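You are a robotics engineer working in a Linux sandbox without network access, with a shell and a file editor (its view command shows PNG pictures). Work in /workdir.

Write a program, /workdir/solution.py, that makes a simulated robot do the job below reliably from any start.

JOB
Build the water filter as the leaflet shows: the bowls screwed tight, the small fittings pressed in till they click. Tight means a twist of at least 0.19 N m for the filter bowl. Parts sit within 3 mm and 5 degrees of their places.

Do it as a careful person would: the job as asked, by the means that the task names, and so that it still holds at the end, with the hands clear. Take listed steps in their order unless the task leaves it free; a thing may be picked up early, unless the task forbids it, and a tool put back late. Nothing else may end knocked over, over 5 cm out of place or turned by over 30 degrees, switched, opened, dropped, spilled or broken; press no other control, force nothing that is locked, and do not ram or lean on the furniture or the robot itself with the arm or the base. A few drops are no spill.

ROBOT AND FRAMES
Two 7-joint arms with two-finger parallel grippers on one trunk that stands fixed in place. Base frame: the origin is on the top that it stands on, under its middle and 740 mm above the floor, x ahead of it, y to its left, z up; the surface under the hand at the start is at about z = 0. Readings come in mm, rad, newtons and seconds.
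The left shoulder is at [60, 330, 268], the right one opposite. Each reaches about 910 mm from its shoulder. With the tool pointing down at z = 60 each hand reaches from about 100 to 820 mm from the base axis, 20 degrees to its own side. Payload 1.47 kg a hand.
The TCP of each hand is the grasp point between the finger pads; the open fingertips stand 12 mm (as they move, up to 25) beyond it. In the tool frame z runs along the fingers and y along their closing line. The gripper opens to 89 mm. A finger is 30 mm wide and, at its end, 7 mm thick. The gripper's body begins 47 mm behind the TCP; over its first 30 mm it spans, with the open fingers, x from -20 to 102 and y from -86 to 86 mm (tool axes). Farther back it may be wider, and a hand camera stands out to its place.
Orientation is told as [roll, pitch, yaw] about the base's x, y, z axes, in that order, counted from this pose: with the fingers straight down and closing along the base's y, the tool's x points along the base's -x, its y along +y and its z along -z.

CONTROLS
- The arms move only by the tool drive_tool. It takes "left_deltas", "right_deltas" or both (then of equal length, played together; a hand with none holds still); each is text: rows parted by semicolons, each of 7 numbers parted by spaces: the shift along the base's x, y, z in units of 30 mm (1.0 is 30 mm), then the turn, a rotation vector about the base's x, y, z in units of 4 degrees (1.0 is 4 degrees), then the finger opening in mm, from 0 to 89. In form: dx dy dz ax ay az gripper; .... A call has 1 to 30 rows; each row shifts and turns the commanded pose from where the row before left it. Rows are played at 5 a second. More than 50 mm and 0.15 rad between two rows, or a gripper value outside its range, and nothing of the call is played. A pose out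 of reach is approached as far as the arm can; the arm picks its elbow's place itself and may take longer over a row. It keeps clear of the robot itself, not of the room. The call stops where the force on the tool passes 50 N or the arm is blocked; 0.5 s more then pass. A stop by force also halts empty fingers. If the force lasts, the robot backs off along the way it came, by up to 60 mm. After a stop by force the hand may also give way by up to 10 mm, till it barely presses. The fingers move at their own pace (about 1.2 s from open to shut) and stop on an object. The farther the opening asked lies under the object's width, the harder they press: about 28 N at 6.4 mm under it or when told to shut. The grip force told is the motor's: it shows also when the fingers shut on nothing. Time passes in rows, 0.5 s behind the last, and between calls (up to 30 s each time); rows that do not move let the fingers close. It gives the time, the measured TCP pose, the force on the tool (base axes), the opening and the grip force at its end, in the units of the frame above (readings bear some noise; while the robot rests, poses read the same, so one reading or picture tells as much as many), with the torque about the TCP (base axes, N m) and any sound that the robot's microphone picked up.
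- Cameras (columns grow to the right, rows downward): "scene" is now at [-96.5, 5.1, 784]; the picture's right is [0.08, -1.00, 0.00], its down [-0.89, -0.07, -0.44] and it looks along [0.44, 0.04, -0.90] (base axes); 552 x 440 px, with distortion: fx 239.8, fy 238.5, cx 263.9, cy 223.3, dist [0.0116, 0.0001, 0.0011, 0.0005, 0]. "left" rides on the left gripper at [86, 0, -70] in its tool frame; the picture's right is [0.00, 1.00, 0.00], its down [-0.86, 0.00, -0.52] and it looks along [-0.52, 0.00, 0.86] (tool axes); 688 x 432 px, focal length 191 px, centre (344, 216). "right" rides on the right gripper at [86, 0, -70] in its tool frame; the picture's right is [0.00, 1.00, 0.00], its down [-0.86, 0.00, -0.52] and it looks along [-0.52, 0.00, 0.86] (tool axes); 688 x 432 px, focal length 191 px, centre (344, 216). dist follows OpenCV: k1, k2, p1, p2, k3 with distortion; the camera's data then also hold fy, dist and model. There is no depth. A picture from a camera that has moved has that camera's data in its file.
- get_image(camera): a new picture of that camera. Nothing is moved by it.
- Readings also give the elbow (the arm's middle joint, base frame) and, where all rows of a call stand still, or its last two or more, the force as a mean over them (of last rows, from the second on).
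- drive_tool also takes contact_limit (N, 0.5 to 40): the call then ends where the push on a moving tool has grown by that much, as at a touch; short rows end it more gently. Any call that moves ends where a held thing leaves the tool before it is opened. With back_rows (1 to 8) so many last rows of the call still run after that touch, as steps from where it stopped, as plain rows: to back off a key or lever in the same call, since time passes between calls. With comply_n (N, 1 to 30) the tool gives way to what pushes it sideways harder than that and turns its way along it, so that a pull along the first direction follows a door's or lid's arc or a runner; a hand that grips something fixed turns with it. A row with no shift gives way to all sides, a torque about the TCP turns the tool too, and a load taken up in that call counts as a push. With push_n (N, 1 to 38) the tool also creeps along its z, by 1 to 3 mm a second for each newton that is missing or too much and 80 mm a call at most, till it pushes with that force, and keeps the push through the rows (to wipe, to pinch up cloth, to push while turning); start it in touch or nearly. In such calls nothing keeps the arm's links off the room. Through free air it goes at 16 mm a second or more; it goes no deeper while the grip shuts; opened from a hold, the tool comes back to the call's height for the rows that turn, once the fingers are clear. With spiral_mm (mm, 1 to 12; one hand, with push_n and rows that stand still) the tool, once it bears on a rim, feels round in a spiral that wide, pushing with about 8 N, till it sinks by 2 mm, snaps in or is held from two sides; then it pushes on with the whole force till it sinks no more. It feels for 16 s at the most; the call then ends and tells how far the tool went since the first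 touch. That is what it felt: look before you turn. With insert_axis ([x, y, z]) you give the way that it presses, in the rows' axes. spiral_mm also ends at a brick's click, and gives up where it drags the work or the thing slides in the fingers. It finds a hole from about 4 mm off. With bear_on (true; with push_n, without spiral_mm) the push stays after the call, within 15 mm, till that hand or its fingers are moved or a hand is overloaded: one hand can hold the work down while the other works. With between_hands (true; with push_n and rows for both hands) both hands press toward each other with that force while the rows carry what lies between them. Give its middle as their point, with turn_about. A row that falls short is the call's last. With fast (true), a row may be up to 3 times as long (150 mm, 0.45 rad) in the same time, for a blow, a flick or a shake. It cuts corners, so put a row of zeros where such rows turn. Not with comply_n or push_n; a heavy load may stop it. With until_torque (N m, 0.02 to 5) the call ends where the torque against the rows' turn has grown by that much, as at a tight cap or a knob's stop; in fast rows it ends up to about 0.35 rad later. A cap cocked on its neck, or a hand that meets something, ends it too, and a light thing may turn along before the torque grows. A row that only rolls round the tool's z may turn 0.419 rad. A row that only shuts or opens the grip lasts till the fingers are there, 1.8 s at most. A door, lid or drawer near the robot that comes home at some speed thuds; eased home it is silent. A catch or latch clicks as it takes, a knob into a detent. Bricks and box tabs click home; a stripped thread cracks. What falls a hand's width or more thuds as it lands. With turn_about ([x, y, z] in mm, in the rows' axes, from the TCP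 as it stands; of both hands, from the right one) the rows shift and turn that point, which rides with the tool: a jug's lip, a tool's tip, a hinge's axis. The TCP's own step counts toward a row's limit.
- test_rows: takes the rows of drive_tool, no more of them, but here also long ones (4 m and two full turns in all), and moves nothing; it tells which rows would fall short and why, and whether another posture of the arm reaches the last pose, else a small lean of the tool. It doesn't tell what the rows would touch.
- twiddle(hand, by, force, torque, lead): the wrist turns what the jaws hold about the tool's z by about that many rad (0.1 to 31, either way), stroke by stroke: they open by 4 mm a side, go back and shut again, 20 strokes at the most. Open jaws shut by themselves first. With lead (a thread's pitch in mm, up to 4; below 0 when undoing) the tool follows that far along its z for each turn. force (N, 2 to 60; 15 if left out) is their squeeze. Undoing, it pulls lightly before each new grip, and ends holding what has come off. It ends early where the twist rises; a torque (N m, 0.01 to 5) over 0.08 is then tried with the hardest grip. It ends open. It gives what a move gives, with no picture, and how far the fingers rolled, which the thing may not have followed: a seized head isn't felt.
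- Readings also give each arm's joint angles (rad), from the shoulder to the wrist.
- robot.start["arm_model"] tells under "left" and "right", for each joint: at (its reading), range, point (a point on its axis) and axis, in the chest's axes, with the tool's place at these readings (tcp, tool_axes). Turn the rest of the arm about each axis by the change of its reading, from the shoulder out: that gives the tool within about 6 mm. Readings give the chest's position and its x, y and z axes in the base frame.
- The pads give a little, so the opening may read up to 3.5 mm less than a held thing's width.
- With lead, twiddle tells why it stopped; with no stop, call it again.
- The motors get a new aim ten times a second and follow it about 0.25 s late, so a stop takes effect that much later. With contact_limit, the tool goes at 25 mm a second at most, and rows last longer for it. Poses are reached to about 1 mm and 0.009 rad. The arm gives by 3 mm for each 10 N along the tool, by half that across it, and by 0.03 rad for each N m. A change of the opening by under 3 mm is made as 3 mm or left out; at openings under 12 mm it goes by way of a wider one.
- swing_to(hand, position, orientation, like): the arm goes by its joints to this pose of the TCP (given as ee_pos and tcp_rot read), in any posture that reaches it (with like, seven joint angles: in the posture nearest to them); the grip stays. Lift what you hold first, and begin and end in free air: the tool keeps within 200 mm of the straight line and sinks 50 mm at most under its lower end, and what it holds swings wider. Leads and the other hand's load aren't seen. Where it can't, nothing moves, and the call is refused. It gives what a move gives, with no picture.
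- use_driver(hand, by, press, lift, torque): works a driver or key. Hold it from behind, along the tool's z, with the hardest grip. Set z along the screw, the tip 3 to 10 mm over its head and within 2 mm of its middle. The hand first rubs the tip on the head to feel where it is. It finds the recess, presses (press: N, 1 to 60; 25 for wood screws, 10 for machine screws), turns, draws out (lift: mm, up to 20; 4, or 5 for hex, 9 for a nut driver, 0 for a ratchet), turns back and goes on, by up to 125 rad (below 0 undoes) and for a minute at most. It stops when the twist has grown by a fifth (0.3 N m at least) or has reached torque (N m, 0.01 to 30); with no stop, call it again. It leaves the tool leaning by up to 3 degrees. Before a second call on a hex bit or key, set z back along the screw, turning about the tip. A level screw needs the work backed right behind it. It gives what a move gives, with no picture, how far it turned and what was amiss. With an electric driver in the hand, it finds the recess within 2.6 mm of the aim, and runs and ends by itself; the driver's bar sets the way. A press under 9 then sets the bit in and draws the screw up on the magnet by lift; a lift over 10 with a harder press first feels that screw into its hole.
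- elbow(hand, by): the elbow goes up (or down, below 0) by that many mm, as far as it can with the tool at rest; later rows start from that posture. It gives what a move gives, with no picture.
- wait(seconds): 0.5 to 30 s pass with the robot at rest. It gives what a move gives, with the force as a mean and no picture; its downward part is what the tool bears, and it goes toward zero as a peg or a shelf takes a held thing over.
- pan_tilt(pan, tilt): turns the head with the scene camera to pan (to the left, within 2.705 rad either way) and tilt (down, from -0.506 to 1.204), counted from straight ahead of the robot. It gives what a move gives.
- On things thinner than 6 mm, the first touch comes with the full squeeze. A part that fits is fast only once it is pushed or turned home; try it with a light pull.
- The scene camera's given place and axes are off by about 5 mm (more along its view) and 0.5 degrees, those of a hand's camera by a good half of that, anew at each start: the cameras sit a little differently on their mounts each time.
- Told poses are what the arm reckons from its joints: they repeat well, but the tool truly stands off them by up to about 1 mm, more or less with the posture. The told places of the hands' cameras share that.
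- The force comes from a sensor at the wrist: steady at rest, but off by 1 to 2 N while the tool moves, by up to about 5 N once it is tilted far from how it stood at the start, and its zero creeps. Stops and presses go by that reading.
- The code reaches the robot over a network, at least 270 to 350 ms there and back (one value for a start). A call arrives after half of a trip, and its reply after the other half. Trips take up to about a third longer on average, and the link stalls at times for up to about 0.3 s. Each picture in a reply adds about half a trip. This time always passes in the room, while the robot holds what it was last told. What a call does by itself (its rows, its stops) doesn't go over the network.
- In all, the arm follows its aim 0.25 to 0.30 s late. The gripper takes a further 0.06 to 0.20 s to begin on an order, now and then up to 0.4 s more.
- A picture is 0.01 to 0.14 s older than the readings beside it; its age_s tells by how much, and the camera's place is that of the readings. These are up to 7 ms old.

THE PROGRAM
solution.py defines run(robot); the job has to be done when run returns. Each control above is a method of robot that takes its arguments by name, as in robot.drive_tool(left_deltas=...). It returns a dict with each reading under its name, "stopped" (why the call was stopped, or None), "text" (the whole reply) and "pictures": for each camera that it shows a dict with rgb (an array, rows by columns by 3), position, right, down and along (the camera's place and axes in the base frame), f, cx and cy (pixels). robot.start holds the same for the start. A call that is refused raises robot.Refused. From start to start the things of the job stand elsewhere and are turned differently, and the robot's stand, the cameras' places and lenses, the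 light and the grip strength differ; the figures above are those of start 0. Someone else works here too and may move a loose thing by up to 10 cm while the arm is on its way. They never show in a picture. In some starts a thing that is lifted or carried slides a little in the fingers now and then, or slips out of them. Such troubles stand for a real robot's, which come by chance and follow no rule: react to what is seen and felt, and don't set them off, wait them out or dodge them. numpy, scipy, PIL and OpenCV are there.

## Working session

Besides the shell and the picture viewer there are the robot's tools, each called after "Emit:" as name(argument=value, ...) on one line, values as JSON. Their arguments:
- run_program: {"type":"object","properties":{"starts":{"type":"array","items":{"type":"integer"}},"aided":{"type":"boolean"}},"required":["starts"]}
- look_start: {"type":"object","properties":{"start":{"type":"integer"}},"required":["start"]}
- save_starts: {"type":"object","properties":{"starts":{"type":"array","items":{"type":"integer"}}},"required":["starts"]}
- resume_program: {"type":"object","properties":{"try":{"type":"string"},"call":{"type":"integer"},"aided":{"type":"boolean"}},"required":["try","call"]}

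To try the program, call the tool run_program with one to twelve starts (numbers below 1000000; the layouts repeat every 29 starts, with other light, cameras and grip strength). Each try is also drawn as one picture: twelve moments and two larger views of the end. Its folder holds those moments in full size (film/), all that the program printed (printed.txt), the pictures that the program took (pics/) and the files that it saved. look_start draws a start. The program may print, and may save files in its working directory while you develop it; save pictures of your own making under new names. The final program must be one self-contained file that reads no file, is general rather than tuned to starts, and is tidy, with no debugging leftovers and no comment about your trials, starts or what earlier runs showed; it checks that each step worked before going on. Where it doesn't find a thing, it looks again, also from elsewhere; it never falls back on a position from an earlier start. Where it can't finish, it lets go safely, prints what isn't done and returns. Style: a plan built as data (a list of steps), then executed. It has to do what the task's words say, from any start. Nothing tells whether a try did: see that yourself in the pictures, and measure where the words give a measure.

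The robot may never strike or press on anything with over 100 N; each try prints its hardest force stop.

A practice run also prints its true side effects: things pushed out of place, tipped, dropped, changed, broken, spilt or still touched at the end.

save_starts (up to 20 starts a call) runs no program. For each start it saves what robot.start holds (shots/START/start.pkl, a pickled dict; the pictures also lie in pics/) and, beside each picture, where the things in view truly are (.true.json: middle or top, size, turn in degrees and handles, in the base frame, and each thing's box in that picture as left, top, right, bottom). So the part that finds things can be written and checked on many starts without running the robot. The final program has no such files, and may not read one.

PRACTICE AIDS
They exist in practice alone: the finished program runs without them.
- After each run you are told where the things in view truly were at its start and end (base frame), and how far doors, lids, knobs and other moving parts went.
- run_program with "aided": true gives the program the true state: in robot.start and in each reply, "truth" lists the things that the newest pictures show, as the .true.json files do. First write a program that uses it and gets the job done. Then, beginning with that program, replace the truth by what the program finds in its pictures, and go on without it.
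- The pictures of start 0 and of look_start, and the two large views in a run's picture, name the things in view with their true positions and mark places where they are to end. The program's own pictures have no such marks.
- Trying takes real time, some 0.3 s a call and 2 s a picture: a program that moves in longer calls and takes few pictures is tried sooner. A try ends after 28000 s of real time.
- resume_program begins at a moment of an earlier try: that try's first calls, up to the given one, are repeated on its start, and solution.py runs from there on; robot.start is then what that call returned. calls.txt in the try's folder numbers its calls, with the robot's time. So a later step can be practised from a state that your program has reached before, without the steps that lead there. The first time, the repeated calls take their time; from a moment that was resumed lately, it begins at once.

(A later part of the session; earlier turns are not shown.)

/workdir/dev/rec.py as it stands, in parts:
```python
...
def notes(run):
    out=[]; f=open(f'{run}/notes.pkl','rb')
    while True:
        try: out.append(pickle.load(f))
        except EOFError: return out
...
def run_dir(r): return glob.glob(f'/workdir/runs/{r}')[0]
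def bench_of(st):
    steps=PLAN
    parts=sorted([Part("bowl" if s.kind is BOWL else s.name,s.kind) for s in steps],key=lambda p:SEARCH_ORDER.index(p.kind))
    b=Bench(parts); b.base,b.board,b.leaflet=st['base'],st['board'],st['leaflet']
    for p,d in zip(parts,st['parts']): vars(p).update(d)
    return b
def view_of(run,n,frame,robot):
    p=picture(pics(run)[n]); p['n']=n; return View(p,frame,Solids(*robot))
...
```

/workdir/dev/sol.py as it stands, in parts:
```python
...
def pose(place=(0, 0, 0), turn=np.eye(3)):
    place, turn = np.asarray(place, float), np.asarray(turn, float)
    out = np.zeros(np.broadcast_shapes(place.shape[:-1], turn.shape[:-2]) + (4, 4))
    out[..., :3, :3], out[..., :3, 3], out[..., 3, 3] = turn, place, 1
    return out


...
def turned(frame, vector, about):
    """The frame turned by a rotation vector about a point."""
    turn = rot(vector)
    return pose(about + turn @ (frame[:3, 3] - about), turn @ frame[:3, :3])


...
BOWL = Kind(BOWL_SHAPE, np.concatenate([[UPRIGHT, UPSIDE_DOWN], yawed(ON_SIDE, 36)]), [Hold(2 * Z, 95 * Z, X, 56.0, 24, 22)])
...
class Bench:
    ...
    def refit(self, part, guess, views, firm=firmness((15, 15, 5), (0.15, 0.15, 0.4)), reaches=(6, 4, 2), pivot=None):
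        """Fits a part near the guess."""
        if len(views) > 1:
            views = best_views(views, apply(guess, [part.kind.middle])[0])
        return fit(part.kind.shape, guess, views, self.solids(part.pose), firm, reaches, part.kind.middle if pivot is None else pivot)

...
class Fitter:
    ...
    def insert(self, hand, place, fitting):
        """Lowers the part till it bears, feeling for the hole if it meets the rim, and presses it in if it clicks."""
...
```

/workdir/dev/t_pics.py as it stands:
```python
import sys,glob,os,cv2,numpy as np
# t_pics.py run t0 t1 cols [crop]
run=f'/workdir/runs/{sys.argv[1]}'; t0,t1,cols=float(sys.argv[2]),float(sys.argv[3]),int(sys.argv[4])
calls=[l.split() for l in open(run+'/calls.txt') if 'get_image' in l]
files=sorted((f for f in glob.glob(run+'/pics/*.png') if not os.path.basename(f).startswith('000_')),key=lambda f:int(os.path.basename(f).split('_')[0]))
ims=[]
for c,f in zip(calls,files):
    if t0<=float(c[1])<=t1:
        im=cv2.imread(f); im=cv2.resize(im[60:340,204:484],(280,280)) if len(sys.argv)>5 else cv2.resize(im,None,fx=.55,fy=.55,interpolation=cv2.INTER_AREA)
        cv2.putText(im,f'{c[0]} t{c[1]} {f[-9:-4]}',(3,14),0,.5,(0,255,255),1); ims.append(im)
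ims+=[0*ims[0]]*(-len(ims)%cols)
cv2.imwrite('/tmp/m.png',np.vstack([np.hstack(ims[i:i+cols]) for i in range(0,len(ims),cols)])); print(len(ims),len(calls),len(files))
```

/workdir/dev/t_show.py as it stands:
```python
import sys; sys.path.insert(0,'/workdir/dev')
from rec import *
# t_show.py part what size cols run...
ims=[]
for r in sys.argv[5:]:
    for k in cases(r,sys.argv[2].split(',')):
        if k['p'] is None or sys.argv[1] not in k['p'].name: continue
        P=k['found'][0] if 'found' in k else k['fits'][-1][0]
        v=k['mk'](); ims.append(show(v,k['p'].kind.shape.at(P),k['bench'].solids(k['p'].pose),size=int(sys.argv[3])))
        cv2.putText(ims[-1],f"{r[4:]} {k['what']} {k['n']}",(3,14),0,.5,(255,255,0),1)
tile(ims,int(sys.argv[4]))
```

Emit:
run_program(starts=[87,102,104,106,107,110,111,112], aided=true)

```text
start 87: the program ran to its end; ended at 1451 s after 685 calls; force stops 0; side effects: none; picture: runs/023_start87/film.png
truly, at the start (base frame, mm): white cartridge middle [126.0, -136.0, 17.0], turned -93.0 degrees; black cartridge middle [423.0, 385.0, 44.0], turned -19.0 degrees; orange cartridge middle [97.0, -211.0, 18.0], turned 145.0 degrees; filter bowl middle [339.0, 279.0, 36.0], turned 94.0 degrees; filter bowl middle [358.0, -55.0, 57.0], turned -90.0 degrees; filter bowl middle [497.0, -126.0, 29.0], turned 26.0 degrees; filter spout middle [403.0, 23.0, 76.0], turned 0.0 degrees; inlet elbow middle [269.0, 379.0, 16.0], turned 19.0 degrees; flush stopper middle [458.0, 449.0, 9.0], turned 102.0 degrees; flow knob middle [359.0, 95.0, 19.0], turned 31.0 degrees; water filter leaflet middle [592.0, 144.0, 133.0], turned -92.0 degrees; beige work board middle [308.0, 135.0, 12.0], turned -90.0 degrees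; filter base middle [246.0, 135.0, 39.0], turned -90.0 degrees
truly, at the end (base frame, mm): white cartridge middle [247.0, 224.0, 88.0], turned -92.0 degrees; black cartridge middle [247.0, 138.0, 88.0], turned -24.0 degrees; orange cartridge middle [247.0, 53.0, 88.0], turned 152.0 degrees; filter bowl middle [247.0, 139.0, 89.0], turned 32.0 degrees; filter bowl middle [247.0, 224.0, 89.0], turned -86.0 degrees; filter bowl middle [247.0, 54.0, 89.0], turned -143.0 degrees; filter spout middle [246.0, -5.0, 109.0], turned -90.0 degrees; inlet elbow middle [259.0, 278.0, 62.0], turned -90.0 degrees; flush stopper middle [225.0, 278.0, 58.0], turned 40.0 degrees; flow knob middle [223.0, -4.0, 57.0], turned 26.0 degrees
Trying again: the left hand has lost what it held.
Trying again: the flow knob is not where it was.
The filter is built.
[685] END t1451 cpu92 real2277 rss313

start 102: the program ran to its end; ended at 1254 s after 601 calls; force stops 0; side effects: none; picture: runs/023_start102/film.png
truly, at the start (base frame, mm): white cartridge middle [228.0, -180.0, 44.0], turned -90.0 degrees; black cartridge middle [193.0, 283.0, 44.0], turned -95.0 degrees; orange cartridge middle [290.0, -290.0, 44.0], turned -101.0 degrees; filter bowl middle [391.0, 239.0, 36.0], turned 48.0 degrees; filter bowl middle [358.0, -155.0, 57.0], turned -90.0 degrees; filter bowl middle [371.0, -280.0, 36.0], turned -90.0 degrees; filter spout middle [403.0, -77.0, 76.0], turned 0.0 degrees; inlet elbow middle [193.0, 234.0, 16.0], turned 25.0 degrees; flush stopper middle [418.0, 314.0, 17.0], turned -73.0 degrees; flow knob middle [348.0, 124.0, 19.0], turned -29.0 degrees; filter base middle [246.0, 35.0, 39.0], turned -90.0 degrees; beige work board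 middle [308.0, 35.0, 12.0], turned -90.0 degrees; water filter leaflet middle [580.0, 8.0, 133.0], turned -96.0 degrees
truly, at the end (base frame, mm): white cartridge middle [247.0, 122.0, 88.0], turned -78.0 degrees; black cartridge middle [247.0, 37.0, 88.0], turned -87.0 degrees; orange cartridge middle [246.0, -49.0, 88.0], turned -104.0 degrees; filter bowl middle [246.0, 121.0, 89.0], turned 71.0 degrees; filter bowl middle [246.0, 36.0, 89.0], turned -89.0 degrees; filter bowl middle [247.0, -49.0, 89.0], turned -41.0 degrees; filter spout middle [245.0, -106.0, 109.0], turned -91.0 degrees; inlet elbow middle [258.0, 175.0, 62.0], turned -89.0 degrees; flush stopper middle [224.0, 175.0, 58.0], turned 41.0 degrees; flow knob middle [223.0, -107.0, 57.0], turned -24.0 degrees
The filter is built.
[601] END t1254 cpu72 real2119 rss333

start 104: the program ran to its end; ended at 1218 s after 595 calls; force stops 0; side effects: none; picture: runs/023_start104/film.png
truly, at the start (base frame, mm): white cartridge middle [185.0, -211.0, 44.0], turned -54.0 degrees; black cartridge middle [223.0, 307.0, 44.0], turned -120.0 degrees; orange cartridge middle [214.0, -272.0, 44.0], turned -177.0 degrees; filter bowl middle [359.0, 216.0, 36.0], turned 0.0 degrees; filter bowl middle [291.0, -165.0, 36.0], turned 170.0 degrees; filter bowl middle [308.0, -294.0, 36.0], turned -90.0 degrees; filter spout middle [353.0, -77.0, 76.0], turned 0.0 degrees; inlet elbow middle [338.0, 286.0, 16.0], turned -18.0 degrees; flush stopper middle [350.0, 407.0, 10.0], turned -78.0 degrees; flow knob middle [328.0, -1.0, 19.0], turned -147.0 degrees; water filter leaflet middle [526.0, -28.0, 133.0], turned -89.0 degrees; beige work board middle [258.0, 35.0, 12.0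], turned -90.0 degrees; filter base middle [196.0, 35.0, 39.0], turned -90.0 degrees
truly, at the end (base frame, mm): white cartridge middle [196.0, 125.0, 88.0], turned -68.0 degrees; black cartridge middle [197.0, 40.0, 88.0], turned -127.0 degrees; orange cartridge middle [197.0, -44.0, 88.0], turned -178.0 degrees; filter bowl middle [196.0, 125.0, 89.0], turned 20.0 degrees; filter bowl middle [197.0, 40.0, 89.0], turned 54.0 degrees; filter bowl middle [197.0, -45.0, 89.0], turned -49.0 degrees; filter spout middle [196.0, -102.0, 109.0], turned -91.0 degrees; inlet elbow middle [208.0, 179.0, 62.0], turned -89.0 degrees; flush stopper middle [174.0, 179.0, 58.0], turned -124.0 degrees; flow knob middle [173.0, -103.0, 57.0], turned 153.0 degrees
The filter is built.
[595] END t1218 cpu68 real1984 rss223

start 106: the program ran to its end; ended at 1572 s after 713 calls; force stops 0; side effects: none; picture: runs/023_start106/film.png
truly, at the start (base frame, mm): white cartridge middle [130.0, -218.0, 17.0], turned 81.0 degrees; black cartridge middle [456.0, 303.0, 36.0], turned -93.0 degrees; orange cartridge middle [264.0, -351.0, 17.0], turned -164.0 degrees; filter bowl middle [344.0, 182.0, 36.0], turned -104.0 degrees; filter bowl middle [398.0, -165.0, 36.0], turned -19.0 degrees; filter bowl middle [322.0, -340.0, 31.0], turned -146.0 degrees; filter spout middle [403.0, -77.0, 76.0], turned 0.0 degrees; inlet elbow middle [382.0, 270.0, 16.0], turned -166.0 degrees; flush stopper middle [368.0, 345.0, 17.0], turned -120.0 degrees; flow knob middle [333.0, 22.0, 19.0], turned 28.0 degrees; water filter leaflet middle [566.0, 42.0, 133.0], turned -87.0 degrees; beige work board middle [308.0, 35.0, 12.0], turned -90.0 degrees; filter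 base middle [246.0, 35.0, 39.0], turned -90.0 degrees
truly, at the end (base frame, mm): white cartridge middle [246.0, 123.0, 88.0], turned 4.0 degrees; black cartridge middle [246.0, 38.0, 88.0], turned -92.0 degrees; orange cartridge middle [246.0, -46.0, 88.0], turned -54.0 degrees; filter bowl middle [246.0, 38.0, 89.0], turned 7.0 degrees; filter bowl middle [246.0, 123.0, 89.0], turned 12.0 degrees; filter bowl middle [334.0, -368.0, 28.0], turned 1.0 degrees; filter spout middle [397.0, -81.0, 75.0], turned -2.0 degrees; inlet elbow middle [383.0, 270.0, 16.0], turned -167.0 degrees; flush stopper middle [368.0, 345.0, 18.0], turned -120.0 degrees; flow knob middle [333.0, 22.0, 19.0], turned 28.0 degrees; beige work board middle [308.0, 35.0, 12.0], turned -90.0 degrees; filter base middle [246.0, 35.0, 39.0], turned -90.0 degrees
Trying again: the bowl is not where it was.
Trying again: the bowl cannot be made out in the fingers.
Trying again: the bowl cannot be made out in the fingers.
Trying again: the bowl cannot be made out in the fingers.
Trying again: the bowl does not go in.
[713] ABORT too many troubles

start 107: the program ran to its end; ended at 1380 s after 652 calls; force stops 0; side effects: none; picture: runs/023_start107/film.png
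truly, at the start (base frame, mm): white cartridge middle [228.0, -180.0, 44.0], turned -90.0 degrees; black cartridge middle [185.0, 243.0, 44.0], turned 19.0 degrees; orange cartridge middle [292.0, -251.0, 44.0], turned -96.0 degrees; filter bowl middle [367.0, 135.0, 36.0], turned 3.0 degrees; filter bowl middle [365.0, 42.0, 36.0], turned -54.0 degrees; filter bowl middle [212.0, -256.0, 36.0], turned 176.0 degrees; filter spout middle [403.0, -77.0, 76.0], turned 0.0 degrees; inlet elbow middle [434.0, 280.0, 16.0], turned -20.0 degrees; flush stopper middle [291.0, 355.0, 18.0], turned 148.0 degrees; flow knob middle [342.0, -20.0, 19.0], turned -7.0 degrees; water filter leaflet middle [601.0, 7.0, 133.0], turned -91.0 degrees; beige work board middle [308.0, 35.0, 12.0], turned -90.0 degrees; filter base middle [246.0, 35.0, 39.0], turned -90.0 degrees
truly, at the end (base frame, mm): white cartridge middle [247.0, 125.0, 88.0], turned -96.0 degrees; black cartridge middle [247.0, 39.0, 88.0], turned 20.0 degrees; orange cartridge middle [247.0, -46.0, 88.0], turned -96.0 degrees; filter bowl middle [247.0, 124.0, 89.0], turned 24.0 degrees; filter bowl middle [247.0, 39.0, 89.0], turned 9.0 degrees; filter bowl middle [247.0, -46.0, 89.0], turned -22.0 degrees; filter spout middle [245.0, -103.0, 109.0], turned -91.0 degrees; inlet elbow middle [259.0, 178.0, 62.0], turned -90.0 degrees; flush stopper middle [225.0, 178.0, 58.0], turned 36.0 degrees; flow knob middle [223.0, -104.0, 57.0], turned -107.0 degrees
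The filter is built.
[652] END t1380 cpu88 real2256 rss243

start 110: the program ran to its end; ended at 1216 s after 573 calls; force stops 0; side effects: none; picture: runs/023_start110/film.png
truly, at the start (base frame, mm): white cartridge middle [186.0, -180.0, 44.0], turned -13.0 degrees; black cartridge middle [301.0, 307.0, 44.0], turned -50.0 degrees; orange cartridge middle [192.0, -274.0, 44.0], turned -131.0 degrees; filter bowl middle [360.0, 205.0, 36.0], turned 145.0 degrees; filter bowl middle [358.0, -155.0, 57.0], turned -90.0 degrees; filter bowl middle [413.0, -271.0, 36.0], turned 45.0 degrees; filter spout middle [403.0, -77.0, 76.0], turned 0.0 degrees; inlet elbow middle [163.0, 268.0, 12.0], turned -167.0 degrees; flush stopper middle [474.0, 334.0, 10.0], turned -34.0 degrees; flow knob middle [386.0, -8.0, 19.0], turned -28.0 degrees; water filter leaflet middle [574.0, 73.0, 133.0], turned -94.0 degrees; beige work board middle [308.0, 35.0, 12.0], turned -90.0 degrees; filter base middle [246.0, 35.0, 39.0], turned -90.0 degrees
truly, at the end (base frame, mm): white cartridge middle [246.0, 122.0, 88.0], turned -14.0 degrees; black cartridge middle [247.0, 37.0, 88.0], turned -44.0 degrees; orange cartridge middle [248.0, -48.0, 88.0], turned -134.0 degrees; filter bowl middle [247.0, 37.0, 89.0], turned 8.0 degrees; filter bowl middle [246.0, 122.0, 89.0], turned -80.0 degrees; filter bowl middle [247.0, -48.0, 89.0], turned -44.0 degrees; filter spout middle [246.0, -106.0, 109.0], turned -91.0 degrees; inlet elbow middle [258.0, 176.0, 62.0], turned -89.0 degrees; flush stopper middle [224.0, 176.0, 58.0], turned 28.0 degrees; flow knob middle [224.0, -106.0, 57.0], turned -77.0 degrees
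The filter is built.
[573] END t1216 cpu63 real1984 rss228

start 111: the program ran to its end; ended at 1234 s after 589 calls; force stops 0; side effects: none; picture: runs/023_start111/film.png
truly, at the start (base frame, mm): white cartridge middle [217.0, -199.0, 44.0], turned 174.0 degrees; black cartridge middle [221.0, 262.0, 44.0], turned 160.0 degrees; orange cartridge middle [207.0, -343.0, 17.0], turned 92.0 degrees; filter bowl middle [395.0, 174.0, 36.0], turned -1.0 degrees; filter bowl middle [372.0, 18.0, 36.0], turned -56.0 degrees; filter bowl middle [298.0, -278.0, 36.0], turned -59.0 degrees; filter spout middle [403.0, -77.0, 76.0], turned 0.0 degrees; inlet elbow middle [421.0, 303.0, 16.0], turned -109.0 degrees; flush stopper middle [331.0, 337.0, 18.0], turned -57.0 degrees; flow knob middle [361.0, -77.0, 19.0], turned 10.0 degrees; water filter leaflet middle [592.0, 12.0, 133.0], turned -92.0 degrees; beige work board middle [308.0, 35.0, 12.0], turned -90.0 degrees; filter base middle [246.0, 35.0, 39.0], turned -90.0 degrees
truly, at the end (base frame, mm): white cartridge middle [246.0, 123.0, 88.0], turned 168.0 degrees; black cartridge middle [247.0, 39.0, 88.0], turned 158.0 degrees; orange cartridge middle [246.0, -46.0, 88.0], turned -163.0 degrees; filter bowl middle [246.0, 124.0, 89.0], turned 24.0 degrees; filter bowl middle [246.0, 39.0, 89.0], turned -32.0 degrees; filter bowl middle [246.0, -46.0, 89.0], turned -10.0 degrees; filter spout middle [245.0, -104.0, 109.0], turned -91.0 degrees; inlet elbow middle [258.0, 178.0, 62.0], turned -91.0 degrees; flush stopper middle [224.0, 178.0, 58.0], turned 31.0 degrees; flow knob middle [223.0, -104.0, 57.0], turned 47.0 degrees
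Trying again: the right hand has lost what it held.
The filter is built.
[589] END t1234 cpu69 real2045 rss292

start 112: the program ran to its end; ended at 1560 s after 723 calls; force stops 0; side effects: none; picture: runs/023_start112/film.png
truly, at the start (base frame, mm): white cartridge middle [282.0, -192.0, 44.0], turned -10.0 degrees; black cartridge middle [225.0, 323.0, 44.0], turned 98.0 degrees; orange cartridge middle [282.0, -298.0, 17.0], turned -4.0 degrees; filter bowl middle [291.0, 291.0, 36.0], turned 150.0 degrees; filter bowl middle [358.0, -105.0, 57.0], turned -90.0 degrees; filter bowl middle [394.0, -212.0, 36.0], turned -163.0 degrees; filter spout middle [403.0, -27.0, 76.0], turned 0.0 degrees; inlet elbow middle [372.0, 339.0, 16.0], turned -159.0 degrees; flow knob middle [373.0, 279.0, 19.0], turned -2.0 degrees; water filter leaflet middle [581.0, 183.0, 133.0], turned -88.0 degrees; filter base middle [246.0, 85.0, 39.0], turned -90.0 degrees; beige work board middle [308.0, 85.0, 12.0], turned -90.0 degrees
truly, at the end (base frame, mm): white cartridge middle [245.0, 172.0, 88.0], turned -10.0 degrees; black cartridge middle [245.0, 88.0, 88.0], turned 85.0 degrees; orange cartridge middle [245.0, 2.0, 88.0], turned 17.0 degrees; filter bowl middle [245.0, 173.0, 89.0], turned 56.0 degrees; filter bowl middle [245.0, 88.0, 89.0], turned -87.0 degrees; filter bowl middle [245.0, 3.0, 89.0], turned -28.0 degrees; filter spout middle [244.0, -55.0, 109.0], turned -91.0 degrees; inlet elbow middle [256.0, 227.0, 62.0], turned -90.0 degrees; flush stopper middle [222.0, 226.0, 58.0], turned -49.0 degrees; flow knob middle [222.0, -56.0, 57.0], turned -18.0 degrees
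Trying again: the left hand has lost what it held.
Trying again: the left hand has lost what it held.
The filter is built.
[723] END t1560 cpu104 real2431 rss310
```

```bash
cd /workdir; awk '/MOVE bowl/{n++} n>=1' runs/023_start106/brief.txt | grep -v -E "stroke|round|sight|top " | cut -c1-190 | awk '/TROUBLE/{f=1} {L[NR]=$0} END{for(i=1;i<=NR;i++) print L[i]}' | tail -75; grep SURVEY runs/023_start106/brief.txt | head -1 | cut -c1-700
```

```text
[205] MOVE bowl left 45>45@0 cam up w 56.0 [333. 135.  36.] -> [244.  38.  48.] final t425 cpu63
[213]   recheck  0.90/205 [-0.9 -0.4  0.2][ 0.3 -0.1 -0.2] err[-0.1 -0.6  0.1] tilt90/90
[217]   recheck  0.92/230 [ 0.  -0.1  0.3][ 0.3 -0.1 -0.1] err[-0.  -0.7  0.3] tilt90/90
[220]   grip gap 55.0 off [-0.2  0.5  1. ] F [0.  0.3 0.4]
[225]   in_hand 0.67/318 0.90/318 [ 0.8  0.  -0.3][-0.  -0.2  0. ] err[ 0.3  0.1 -1.2] tilt0/0
[229]   in_hand 0.63/318 0.85/316 [ 0.9  0.  -0.4][-0.   0.1  0. ] err[ 0.7 -0.4 -1. ] tilt0/0
[233]   down [ 0.6  0.4 -0.3] F [ 0.7 -0.2 -0.7] gap 55.0 []
[238]   confirm  0.68/314 [ 0.1  0.1 -0.5][ 0.   0.1 -0. ] err[ 0.5  0.3 -0.9] tilt0/0
[276] MOVE bowl right 41>52@15 cam up w 56.0 [ 350. -151.   36.] -> [246. 123.  48.] final t598 cpu66
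[285]   recheck  0.96/216 [1.  0.3 0.1][0.1 0.4 0.1] err[-1.   0.6  0.1] tilt91/90
[289]   recheck  0.92/273 [-0.4  0.1 -0.1][-0.1 -0.4 -0.1] err[-1.4  0.7 -0.1] tilt90/90
[292]   grip gap 56.0 off [ 0.5 -0.3 -0.1] F [-0.5  0.5  0. ]
[297]   in_hand 0.77/318 0.86/317 [ 0.4  0.1 -0.3][ 0.   0.3 -0. ] err[-0.2 -0.2 -1.6] tilt0/0
[301]   in_hand 0.68/313 0.68/313 [ 0.1  0.1 -0.1][ 0.   0.1 -0.1] err[-0.8 -0.4 -0.8] tilt0/0
[309]   in_hand2 0.72/400 0.72/400 [ 0.7  0.1 -0.3][-0.1  0.3  0.1] err[-0.4  0.6 -1.3] tilt0/0
[316]   in_hand 0.69/317 0.69/317 [-0.3  0.   0. ][ 0.1 -0.1 -0.1] err[ 0.  -0.6 -0.7] tilt0/0
[320]   down [ 0.9  0.7 -0.5] F [-0.4  0.  -0.1] gap 56.0 []
[325]   confirm  0.74/297 [ 0.8  0.  -0.4][ 0.1  0.6 -0.1] err[-0.5 -0.2 -0.9] tilt1/0
[362] MOVE bowl right 30>30@-60 cam low w 56.0 [ 128. -538.   28.] -> [ 359. -407.   28.] via t802 cpu75
[368]   recheck  0.62/331 [ 0.2 -0.1  0.5][0.2 0.1 0.1] err[-2.   2.4 -0.6] tilt90/90
[372]   recheck  0.48/370 [ 0.5 -0.5  0.2][ 0.5  0.4 -0.2] err[-1.7  2.2 -0.9] tilt89/90
[375]   grip gap 55.0 off [-0.2 -0.4 -0.3] F [-0.4  0.6  0.2]
[379]   in_hand 0.23/434 0.23/434 [-0.1  0.   0.5][ 0.  -0.5  0. ] err[-1.1  3.1 -0.2] tilt89/90
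[389]   in_hand2 0.30/549 0.30/549 [ 0.4 -0.1  0.5][0. 0. 0.] err[-0.9  2.7 -0.8] tilt90/90
[400] TROUBLE the bowl cannot be made out in the fingers
[438] SURVEY 8 base [246.1  35.    8. ] leaflet True | bowl err[-1.5  2.3 -0. ] tilt90/90 | flow k err[-0.3 -0.5  0. ] tilt0/0 | flush  err[ 0.8 -0.9 -1.1] tilt90/90 | inlet  err[ 0.3 -0.8 -
[438] MOVE bowl right 30>30@-120 cam low w 56.0 [ 127. -539.   28.] -> [ 311. -542.   28.] via t951 cpu106
[445]   recheck  0.62/333 [0.1 0.5 0.2][-0.1 -0.   0.5] err[-1.3  2.8  0.2] tilt90/90
[449]   recheck  0.47/369 [ 0.5 -0.4  0. ][ 0.2  0.2 -0.1] err[-1.   2.6 -0. ] tilt90/90
[452]   grip gap 54.7 off [-0.1 -0.4 -0.6] F [0.  0.6 0.1]
[456]   in_hand 0.23/435 0.23/435 [-0.2  0.1  0.5][ 0.  -0.7  0. ] err[ 1.5  3.2 -0.5] tilt89/90
[466]   in_hand2 0.31/650 0.31/650 [-0.5 -0.3  0.3][ 0.1 -1.2  0.2] err[ 2.   2.9 -0.2] tilt88/90
[478] TROUBLE the bowl cannot be made out in the fingers
[514] SURVEY 8 base [246.2  35.1   8. ] leaflet True | bowl err[-1.2  2.7 -0.1] tilt90/90 | flow k err[-0.2 -0.5  0. ] tilt0/0 | flush  err[ 0.9 -0.6 -1.1] tilt90/90 | inlet  err[ 0.4 -0.6 -
[514] MOVE bowl right 30>30@60 cam low w 56.0 [ 128. -539.   28.] -> [ 359. -458.   28.] via t1118 cpu122
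[521]   recheck  0.63/328 [-0.2  0.1  0.3][-0.1 -0.1  0.3] err[-1.4  2.7  0.2] tilt90/90
[525]   recheck  0.47/371 [ 0.5 -0.7  0.1][ 0.3  0.2 -0. ] err[-1.   2.3  0. ] tilt90/90
[528]   grip gap 55.0 off [-0.1 -0.4  0. ] F [-0.2  0.9  0.1]
[532]   in_hand 0.22/432 0.22/432 [-0.3  0.   0.5][ 0.  -0.6  0. ] err[-1.4 -2.1 -0.7] tilt89/90
[535]   in_hand 0.23/432 0.23/432 [-0.3  0.   0.5][ 0.  -0.7  0. ] err[-1.4 -2.1 -0.7] tilt89/90
[542] TROUBLE the bowl cannot be made out in the fingers
[578] SURVEY 8 base [246.   34.9   8. ] leaflet True | bowl err[-1.8  2.7 -0. ] tilt90/90 | flow k err[ 0.  -0.6  0. ] tilt0/0 | flush  err[ 0.9 -0.8 -1.1] tilt90/90 | inlet  err[ 0.5 -0.8 -
[578] MOVE bowl right 45>45@-90 cam up w 56.0 [ 128. -539.   28.] -> [ 335. -414.   28.] via t1252 cpu137
[584]   recheck  0.92/205 [ 1.5 -0.5  0.3][2.1 1.6 0.6] err[-0.3  2.2  0.2] tilt87/90
[588]   recheck  0.92/236 [ 0.4 -0.6  0.3][ 1.7  1.3 -0.2] err[-0.3  2.4  0.2] tilt88/90
[591]   grip gap 55.7 off [-0.2 -0.3  0.5] F [ 0.2  1.3 -0.3]
[597]   in_hand 0.58/337 0.68/337 [-0.1 -0.  -0.4][ 0.1  0.6 -0.1] err[-0.1  2.9 -0.2] tilt90/89
[607]   in_hand2 0.57/490 0.57/490 [-1.   0.2 -0.1][ 0.1  0.5 -0.1] err[ 0.1  2.7 -1. ] tilt90/89
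[617]   in_hand 0.63/337 0.63/337 [ 1.2 -0.3 -0.6][ 0.1 -0.1 -0.1] err[-0.1  3.8  0.2] tilt90/89
[620]   down [ 0.5  0.2 -0.2] F [ 0.   1.1 -0.7] gap 55.7 []
[625]   recheck  0.88/204 [-1.1 -0.8  0.1][2.5 0.  0.1] err[-0.7  2.5 -0.1] tilt87/90
[625] MOVE bowl right 45>45@-45 cam up w 56.0 [ 335. -413.   28.] -> [246. -47.  48.] final t1361 cpu140
[634]   recheck  0.90/203 [ 0.3 -1.7  0.1][ 2.9  0.  -0.1] err[-0.5  1.7 -0. ] tilt87/90
[638]   recheck  0.78/266 [ 0.  -1.2  0. ][ 2.5  0.  -0. ] err[-0.5  1.5 -0.1] tilt87/90
[641]   grip gap 55.7 off [0.2 0.2 0.6] F [ 0.   0.8 -0.2]
[645]   in_hand 0.72/311 0.81/309 [ 1.3  0.2 -0.8][ 0.  -0.8 -0. ] err[ 0.4 -0.5  2.5] tilt1/180
[649]   in_hand 0.65/300 0.76/294 [ 1.3  0.1 -0.9][ 0.  -0.8 -0. ] err[0.6 0.1 1.8] tilt0/179
[653]   down [ 0.3  0.5 78.5] F [-0.7  0.8  0. ] gap 55.7 []
[654]   spiral [ 0.1  1.  78.4] F [-0.4  1.8  5.3] gap 55.7 []
[657]   in_hand 0.68/303 0.80/302 [ 0.1 -0.1 -0.3][-0.  -0.4  0. ] err[-0.3  0.2  2.6] tilt0/180
[666]   in_hand2 0.66/429 0.77/433 [ 0.4 -0.1 -0.8][-0.   0.1  0. ] err[ 0.9 -1.   2.1] tilt1/179
[674]   in_hand 0.64/300 0.77/297 [-0.4  0.   0.5][-0.  -0.2  0. ] err[ 0.6 -0.   1.9] tilt0/180
[678]   down [ 0.4 -0.  78.8] F [-0.2  0.2  0. ] gap 55.7 []
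[679]   spiral [ 0.7  0.5 78.7] F [-1.7 -0.7  8.4] gap 55.7 []
[682]   in_hand 0.67/304 0.78/301 [-0.2  0.   0.2][ 0.  -0.1 -0. ] err[ 0.4 -0.7  2. ] tilt0/180
[691]   in_hand2 0.67/429 0.78/432 [ 0.1 -0.1 -0.3][-0.   0.4  0. ] err[ 0.9 -0.9  2.7] tilt0/180
[699]   in_hand 0.64/299 0.77/295 [-0.2 -0.   0.4][-0.  -0.2  0. ] err[ 0.3 -0.2  2.4] tilt0/180
[703]   down [ 0.8  0.6 78.5] F [ 0.   0.2 -0.1] gap 55.7 []
[704]   spiral [ 0.5  1.1 78.6] F [ 0.2 -1.   5.1] gap 55.7 []
[713] TROUBLE the bowl does not go in
[713] ABORT too many troubles
[36] SURVEY 8 base [246.   34.9   8. ] leaflet True | bowl err[-1.1  0.9 -0. ] tilt94/94 | bowl err[ 0.5 -0.  -0. ] tilt90/90 | bowl err[-0.8  0.5 -0. ] tilt90/90 | orange err[-0.5  1.8  0.4] tilt90/90 | flow k err[-0.2 -0.4  0. ] tilt0/0 | flush  err[ 0.6 -0.6 -0.1] tilt90/90 | inlet  err[ 1.2 -0.6 -0.3] tilt90/90 | black  err[0.4 0.1 0.1] tilt0/0 | white  err[-0.   0.1  0.4] tilt90/90 | spout err[-0.5 -0.4 -1.5] tilt4/4 yaw-0
```

```bash
cd /workdir; grep -E "MOVE|TROUBLE|SURVEY|INSPECT|round bowl" runs/023_start106/brief.txt | head -24 | cut -c1-210; OMP_NUM_THREADS=1 python3 dev/t_show.py bowl recheck,in_hand 400 4 023_start106 2>&1 | tail; python3 - <<'EOF'
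import cv2
im=cv2.imread('/tmp/m.png'); print(im.shape); cv2.imwrite('/tmp/m.png',cv2.vconcat([im[0:400],im[800:1600],im[2400:2800]]))
EOF
```

```text
[36] SURVEY 8 base [246.   34.9   8. ] leaflet True | bowl err[-1.1  0.9 -0. ] tilt94/94 | bowl err[ 0.5 -0.  -0. ] tilt90/90 | bowl err[-0.8  0.5 -0. ] tilt90/90 | orange err[-0.5  1.8  0.4] tilt90/90 | flow k
[36] MOVE black cartridge left 0>0@103 cam low w 35.0 [456. 303.  -0.] -> [246.  38.  52.] final t68 cpu22
[45]   round bowl 0.80/102 [ 0.2 -0.8  0.2][ 0.2 -0.   0.3] err[ 0.6 -0.9  0.1] tilt90/90
[68] MOVE white cartridge left 52>38@30 cam up w 35.0 [  94. -213.   17.] -> [246. 123.  52.] final t145 cpu25
[73]   round bowl 0.00/0 [0. 0. 0.][0. 0. 0.] err[-1.1  0.9 -0. ] tilt94/94
[73]   round bowl 0.00/0 [0. 0. 0.][0. 0. 0.] err[-0.8  0.5 -0. ] tilt90/90
[97] MOVE orange cartridge right 15>15@60 cam up w 72.5 [ 274. -384.   17.] -> [ 349. -482.   17.] via t200 cpu39
[107]   round bowl 0.94/217 [ 0.5 -1.6  0. ][-0.  -0.  -0.2] err[-0.6 -0.7  0. ] tilt94/94
[131] MOVE orange cartridge right 38>52@15 cam up w 35.0 [ 350. -480.   17.] -> [247. -47.  52.] final t270 cpu40
[137]   round bowl 0.04/223 [ 0.2 -0.2 -0. ][-0.1 -0.1 -0.2] err[ -76.9 -174.4   -5. ] tilt94/90
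[137] TROUBLE the bowl is not where it was
[174] SURVEY 8 base [246.   34.8   8. ] leaflet True | bowl err[-2.2  2.6 -1. ] tilt90/90 | bowl err[ 0.8 -0.2 -0. ] tilt90/90 | bowl err[-1.   0.3 -0. ] tilt90/90 | orange err[-1.   0.9 -0.6] tilt90/90 | flow 
[174] MOVE orange cartridge right 60>30@105 cam up w 35.0 [ 350. -478.   17.] -> [246. -47.  52.] final t349 cpu61
[205] MOVE bowl left 45>45@0 cam up w 56.0 [333. 135.  36.] -> [244.  38.  48.] final t425 cpu63
[276] MOVE bowl right 41>52@15 cam up w 56.0 [ 350. -151.   36.] -> [246. 123.  48.] final t598 cpu66
[362] MOVE bowl right 30>30@-60 cam low w 56.0 [ 128. -538.   28.] -> [ 359. -407.   28.] via t802 cpu75
[400] TROUBLE the bowl cannot be made out in the fingers
[438] SURVEY 8 base [246.1  35.    8. ] leaflet True | bowl err[-1.5  2.3 -0. ] tilt90/90 | flow k err[-0.3 -0.5  0. ] tilt0/0 | flush  err[ 0.8 -0.9 -1.1] tilt90/90 | inlet  err[ 0.3 -0.8 -0.3] tilt90/90 | spo
[438] MOVE bowl right 30>30@-120 cam low w 56.0 [ 127. -539.   28.] -> [ 311. -542.   28.] via t951 cpu106
[478] TROUBLE the bowl cannot be made out in the fingers
[514] SURVEY 8 base [246.2  35.1   8. ] leaflet True | bowl err[-1.2  2.7 -0.1] tilt90/90 | flow k err[-0.2 -0.5  0. ] tilt0/0 | flush  err[ 0.9 -0.6 -1.1] tilt90/90 | inlet  err[ 0.4 -0.6 -0.3] tilt90/90 | spo
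[514] MOVE bowl right 30>30@60 cam low w 56.0 [ 128. -539.   28.] -> [ 359. -458.   28.] via t1118 cpu122
[542] TROUBLE the bowl cannot be made out in the fingers
[578] SURVEY 8 base [246.   34.9   8. ] leaflet True | bowl err[-1.8  2.7 -0. ] tilt90/90 | flow k err[ 0.  -0.6  0. ] tilt0/0 | flush  err[ 0.9 -0.8 -1.1] tilt90/90 | inlet  err[ 0.5 -0.8 -0.3] tilt90/90 | spo
(4000, 1600, 3)
```

View /tmp/m.png

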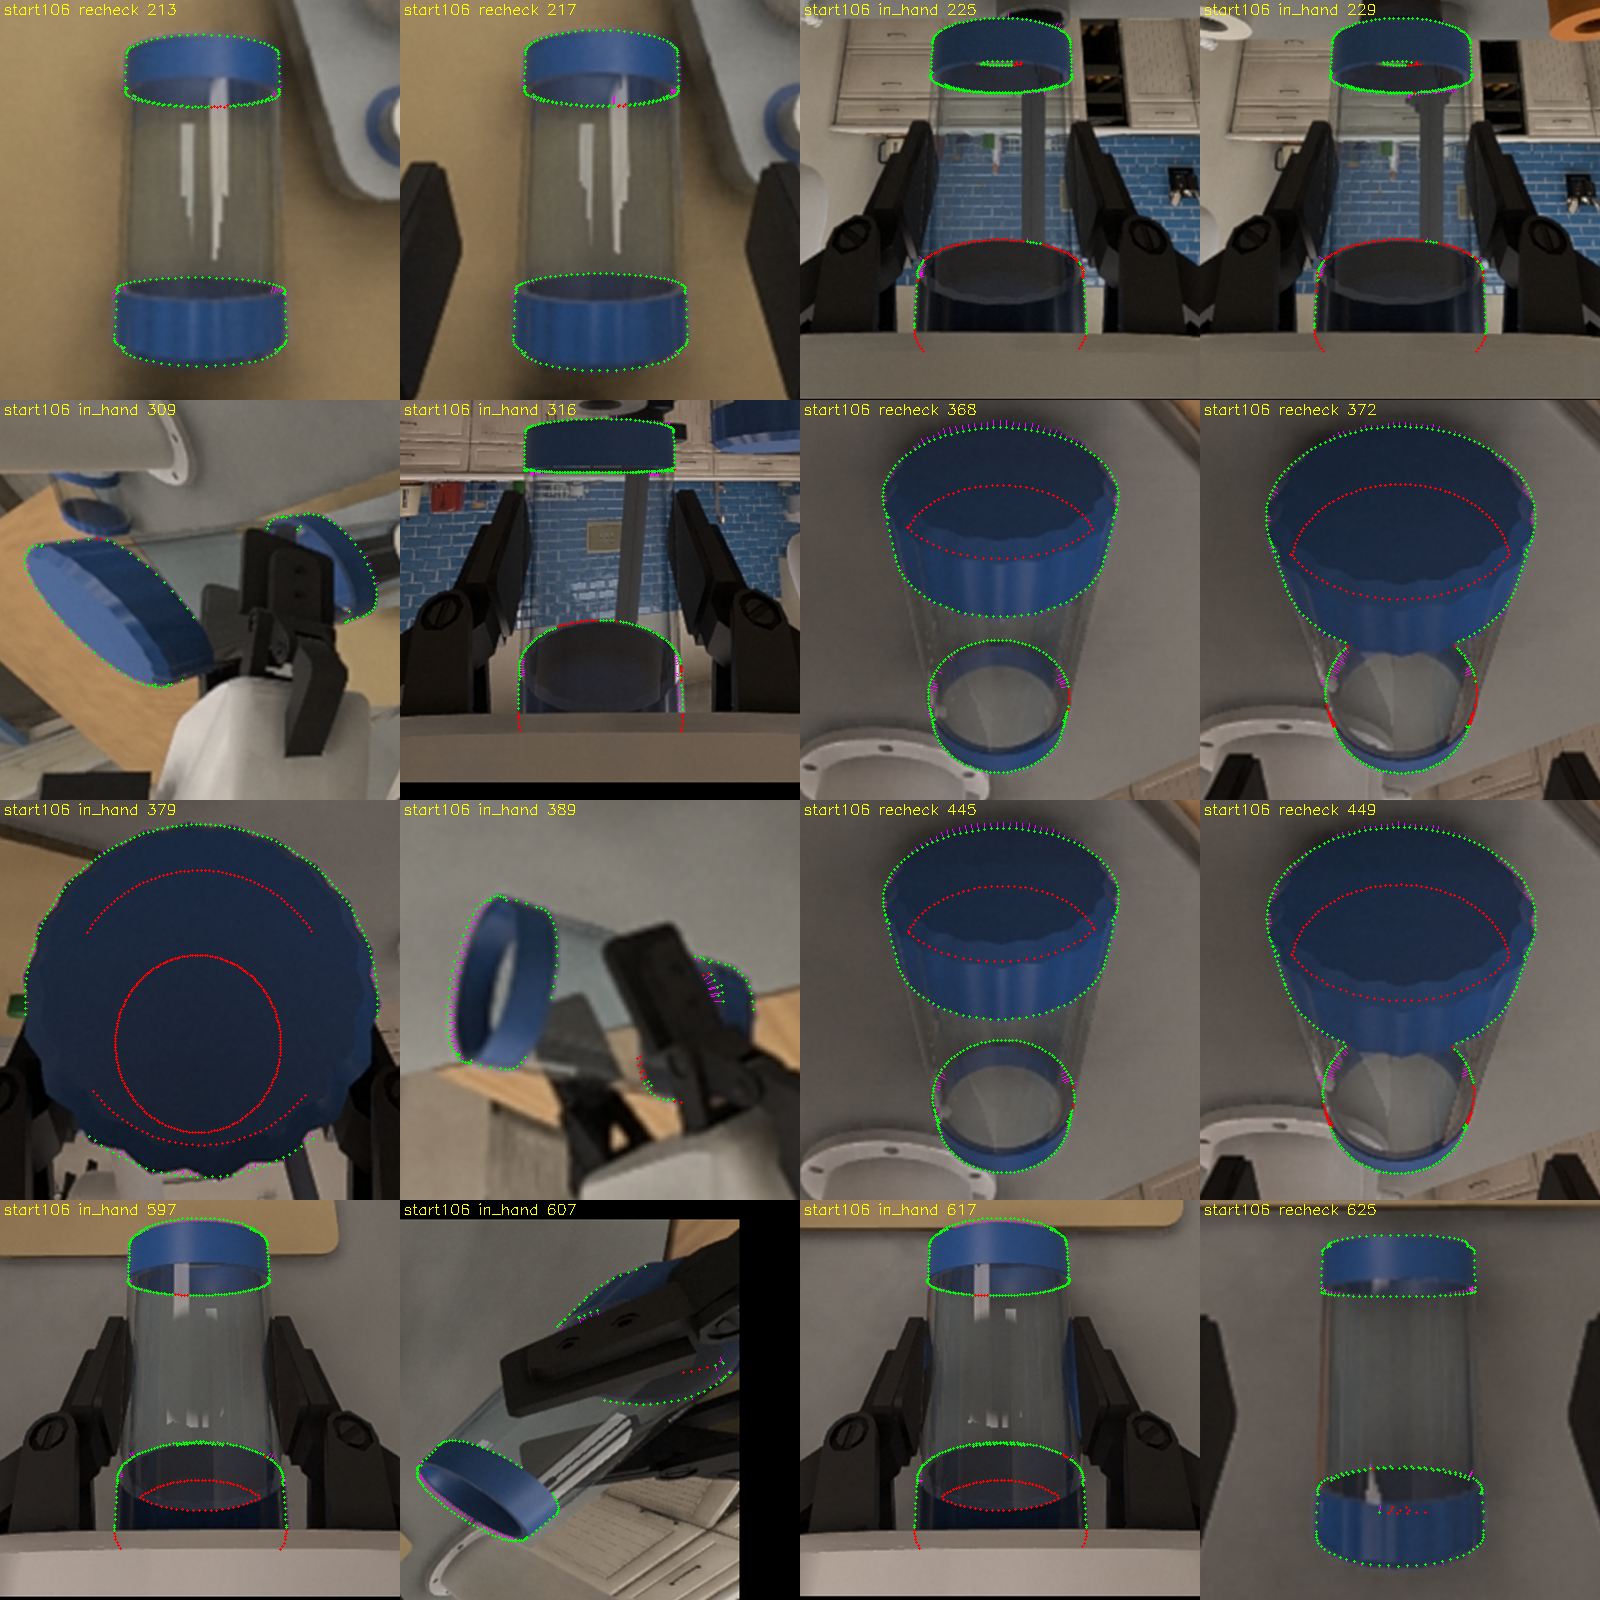

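```bash
cd /workdir; python3 dev/t_pics.py 023_start106 205 330 4; sed -n '/^10[5-9] /p;/^1[12][0-9] /p' runs/023_start106/log.txt | grep drive_tool | cut -c1-200 | head -20; cat > dev/t_flip.py <<'EOF'
import sys; sys.path.insert(0,'/workdir/dev')
from rec import *
np.set_printoptions(precision=2,suppress=True,linewidth=200)
for r in sys.argv[1:]:
    run=run_dir(r); out=[]
    for k in notes(run):
        if k['what']!='survey': continue
        b=bench_of(k['state']); views=None
        for p in b.parts:
            if p.kind is not BOWL or p.pose is None or p.seat is not None: continue
            views=views or [view_of(run,*v) for v in k['views']]
            a=b.refit(p,p.pose,views); c=b.refit(p,p.pose@turned(np.eye(4),np.pi*Y,BOWL.middle),views)
            out.append('%.2f/%.2f'%(a.match,c.match))
    print(r,*out)
EOF
OMP_NUM_THREADS=1 python3 dev/t_flip.py $(ls runs | grep -E "023_|021_")
```

```text
12 109 109
108 t231 drive_tool right  rows1 g88.5 p[ 257.7 -350.9  108.2] r[-0.1 15.2 16.1] F[-0.1 -0.2  0.5] M[0.03, 0.0, 0.0] gap89.0/0.0 
109 t233 drive_tool right  rows5 g88.5 p[ 259.  -353.    70.2] r[ 0.1 15.9 16.4] F[-0.1 -0.1  0.4] M[0.02, -0.01, 0.0] gap89.0/0.1 
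112 t236 drive_tool right  rows1 g88.5 p[ 259.3 -352.9   69.8] r[ 0.1 17.2 16.3] F[0.  0.  0.4] M[0.01, 0.0, 0.0] gap89.0/0.1 
113 t239 drive_tool right {'contact_limit': 5.0} rows12 g88.5 p[ 259.2 -353.4   33.4] r[ 0.2 17.8 15.9] F[ 0.  -0.2  0.2] M[0.03, 0.02, 0.0] gap89.0/0.0 
114 t241 drive_tool right  rows1 g0.00 p[ 259.2 -353.3   33.4] r[ 0.2 17.7 15.9] F[ 0.  -0.2  0.4] M[0.04, 0.02, 0.0] gap72.0/26.3 
115 t243 drive_tool right {'contact_limit': 12.0} rows4 g0.00 p[ 259. -353.   49.] r[ 0.2 17.7 15.9] F[-0.3 -0.1 -0.5] M[0.03, 0.02, 0.01] gap72.0/26.8 
116 t250 drive_tool right  rows30 g0.00 p[ 356.8 -447.4  133.4] r[ -9.2 -11.3 -89.2] F[-0.1  0.2 -0.3] M[-0.03, 0.02, 0.01] gap72.0/26.5 
117 t252 drive_tool right  rows7 g0.00 p[ 386.1 -489.6  132.8] r[   0.   -15.1 -119.9] F[-0.1 -0.1  0. ] M[0.03, 0.01, 0.0] gap72.0/27.0 
120 t256 drive_tool right  rows7 g0.00 p[ 386.7 -488.5   58.1] r[   0.   -15.1 -120.3] F[-0.2 -0.3  0. ] M[0.07, -0.01, 0.0] gap72.0/26.2 
121 t258 drive_tool right {'contact_limit': 6.0} rows5 g0.00 p[ 386.7 -488.6   37.5] r[   0.1  -15.6 -120.3] F[-0.1  0.2 -0.6] M[-0.03, 0.02, 0.01] gap72.0/26.5 
124 t261 drive_tool right  rows2 g0.00 p[ 386.6 -488.7   37.3] r[  -0.1  -15.1 -119.7] F[-0.1 -0.2 -0.1] M[0.04, 0.01, 0.01] gap72.0/26.6 
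125 t262 drive_tool right {'contact_limit': 6.0} rows1 g0.00 p[ 386.8 -488.7   38.5] r[   0.1  -15.5 -120.3] F[ 0.   0.  -0.4] M[0.01, 0.02, 0.0] gap72.0/26.8 
126 t264 drive_tool right {'contact_limit': 4.0} rows18 g0.00 p[ 387.3 -488.6   28.1] r[   0.2  -15.5 -120.3] F[ 0.1 -0.2  0.5] M[0.04, -0.01, 0.02] gap72.0/26.6 stopped in row 7 (right hand): the for
127 t266 drive_tool right  rows1 g88.5 p[ 387.3 -488.6   28.1] r[   0.2  -15.5 -120.3] F[-0.1 -0.1  0.3] M[0.03, 0.02, 0.0] gap88.3/0.0 
128 t267 drive_tool right {'contact_limit': 10.0} rows5 g88.5 p[ 387.1 -488.5   48.3] r[   0.2  -15.5 -120.3] F[-0.2 -0.2  0.2] M[0.03, 0.02, 0.0] gap88.3/0.0 
129 t269 drive_tool right  rows4 g88.5 p[ 386.6 -488.8  103.2] r[   0.3  -15.4 -120.2] F[-0.1 -0.1  0.1] M[0.02, 0.01, 0.01] gap88.3/0.0 
021_start30 0.78/0.57 0.82/0.69 0.75/0.56
021_start37 0.95/0.68 0.91/0.73 0.89/0.71
021_start39 0.94/0.78 0.95/0.74 0.82/0.61 0.00/0.00 0.92/0.79 0.77/0.65
021_start45 0.91/0.76 0.94/0.76 0.82/0.59 0.91/0.76 0.93/0.74 0.81/0.63 0.90/0.75 0.93/0.78 0.81/0.62
021_start47 0.80/0.70 0.81/0.63 0.82/0.71
021_start50 0.92/0.77 0.87/0.75 0.84/0.59
021_start55 0.91/0.72 0.90/0.79 0.76/0.61 0.00/0.00 0.35/0.24 0.86/0.64 0.00/0.00 0.44/0.46 0.83/0.49
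021_start57 0.90/0.78 0.89/0.59 0.85/0.61
023_start102 0.92/0.77 0.78/0.64 0.73/0.56
023_start104 0.94/0.75 0.92/0.75 0.91/0.73
023_start106 0.94/0.81 0.90/0.72 0.75/0.64 0.79/0.83 0.90/0.75 0.75/0.66 0.80/0.85 0.84/0.88 0.78/0.82
023_start107 0.91/0.77 0.91/0.72 0.85/0.65 0.76/0.65 0.63/0.52 0.84/0.58 0.80/0.71 0.91/0.73 0.85/0.74
023_start110 0.90/0.73 0.91/0.75 0.85/0.58
023_start111 0.96/0.63 0.94/0.76 0.92/0.79 0.94/0.66 0.96/0.76 0.93/0.78
023_start112 0.94/0.74 0.90/0.74 0.83/0.58 0.94/0.75 0.91/0.77 0.84/0.62
023_start87 0.93/0.75 0.89/0.71 0.86/0.57 0.93/0.73 0.90/0.72 0.87/0.54
```

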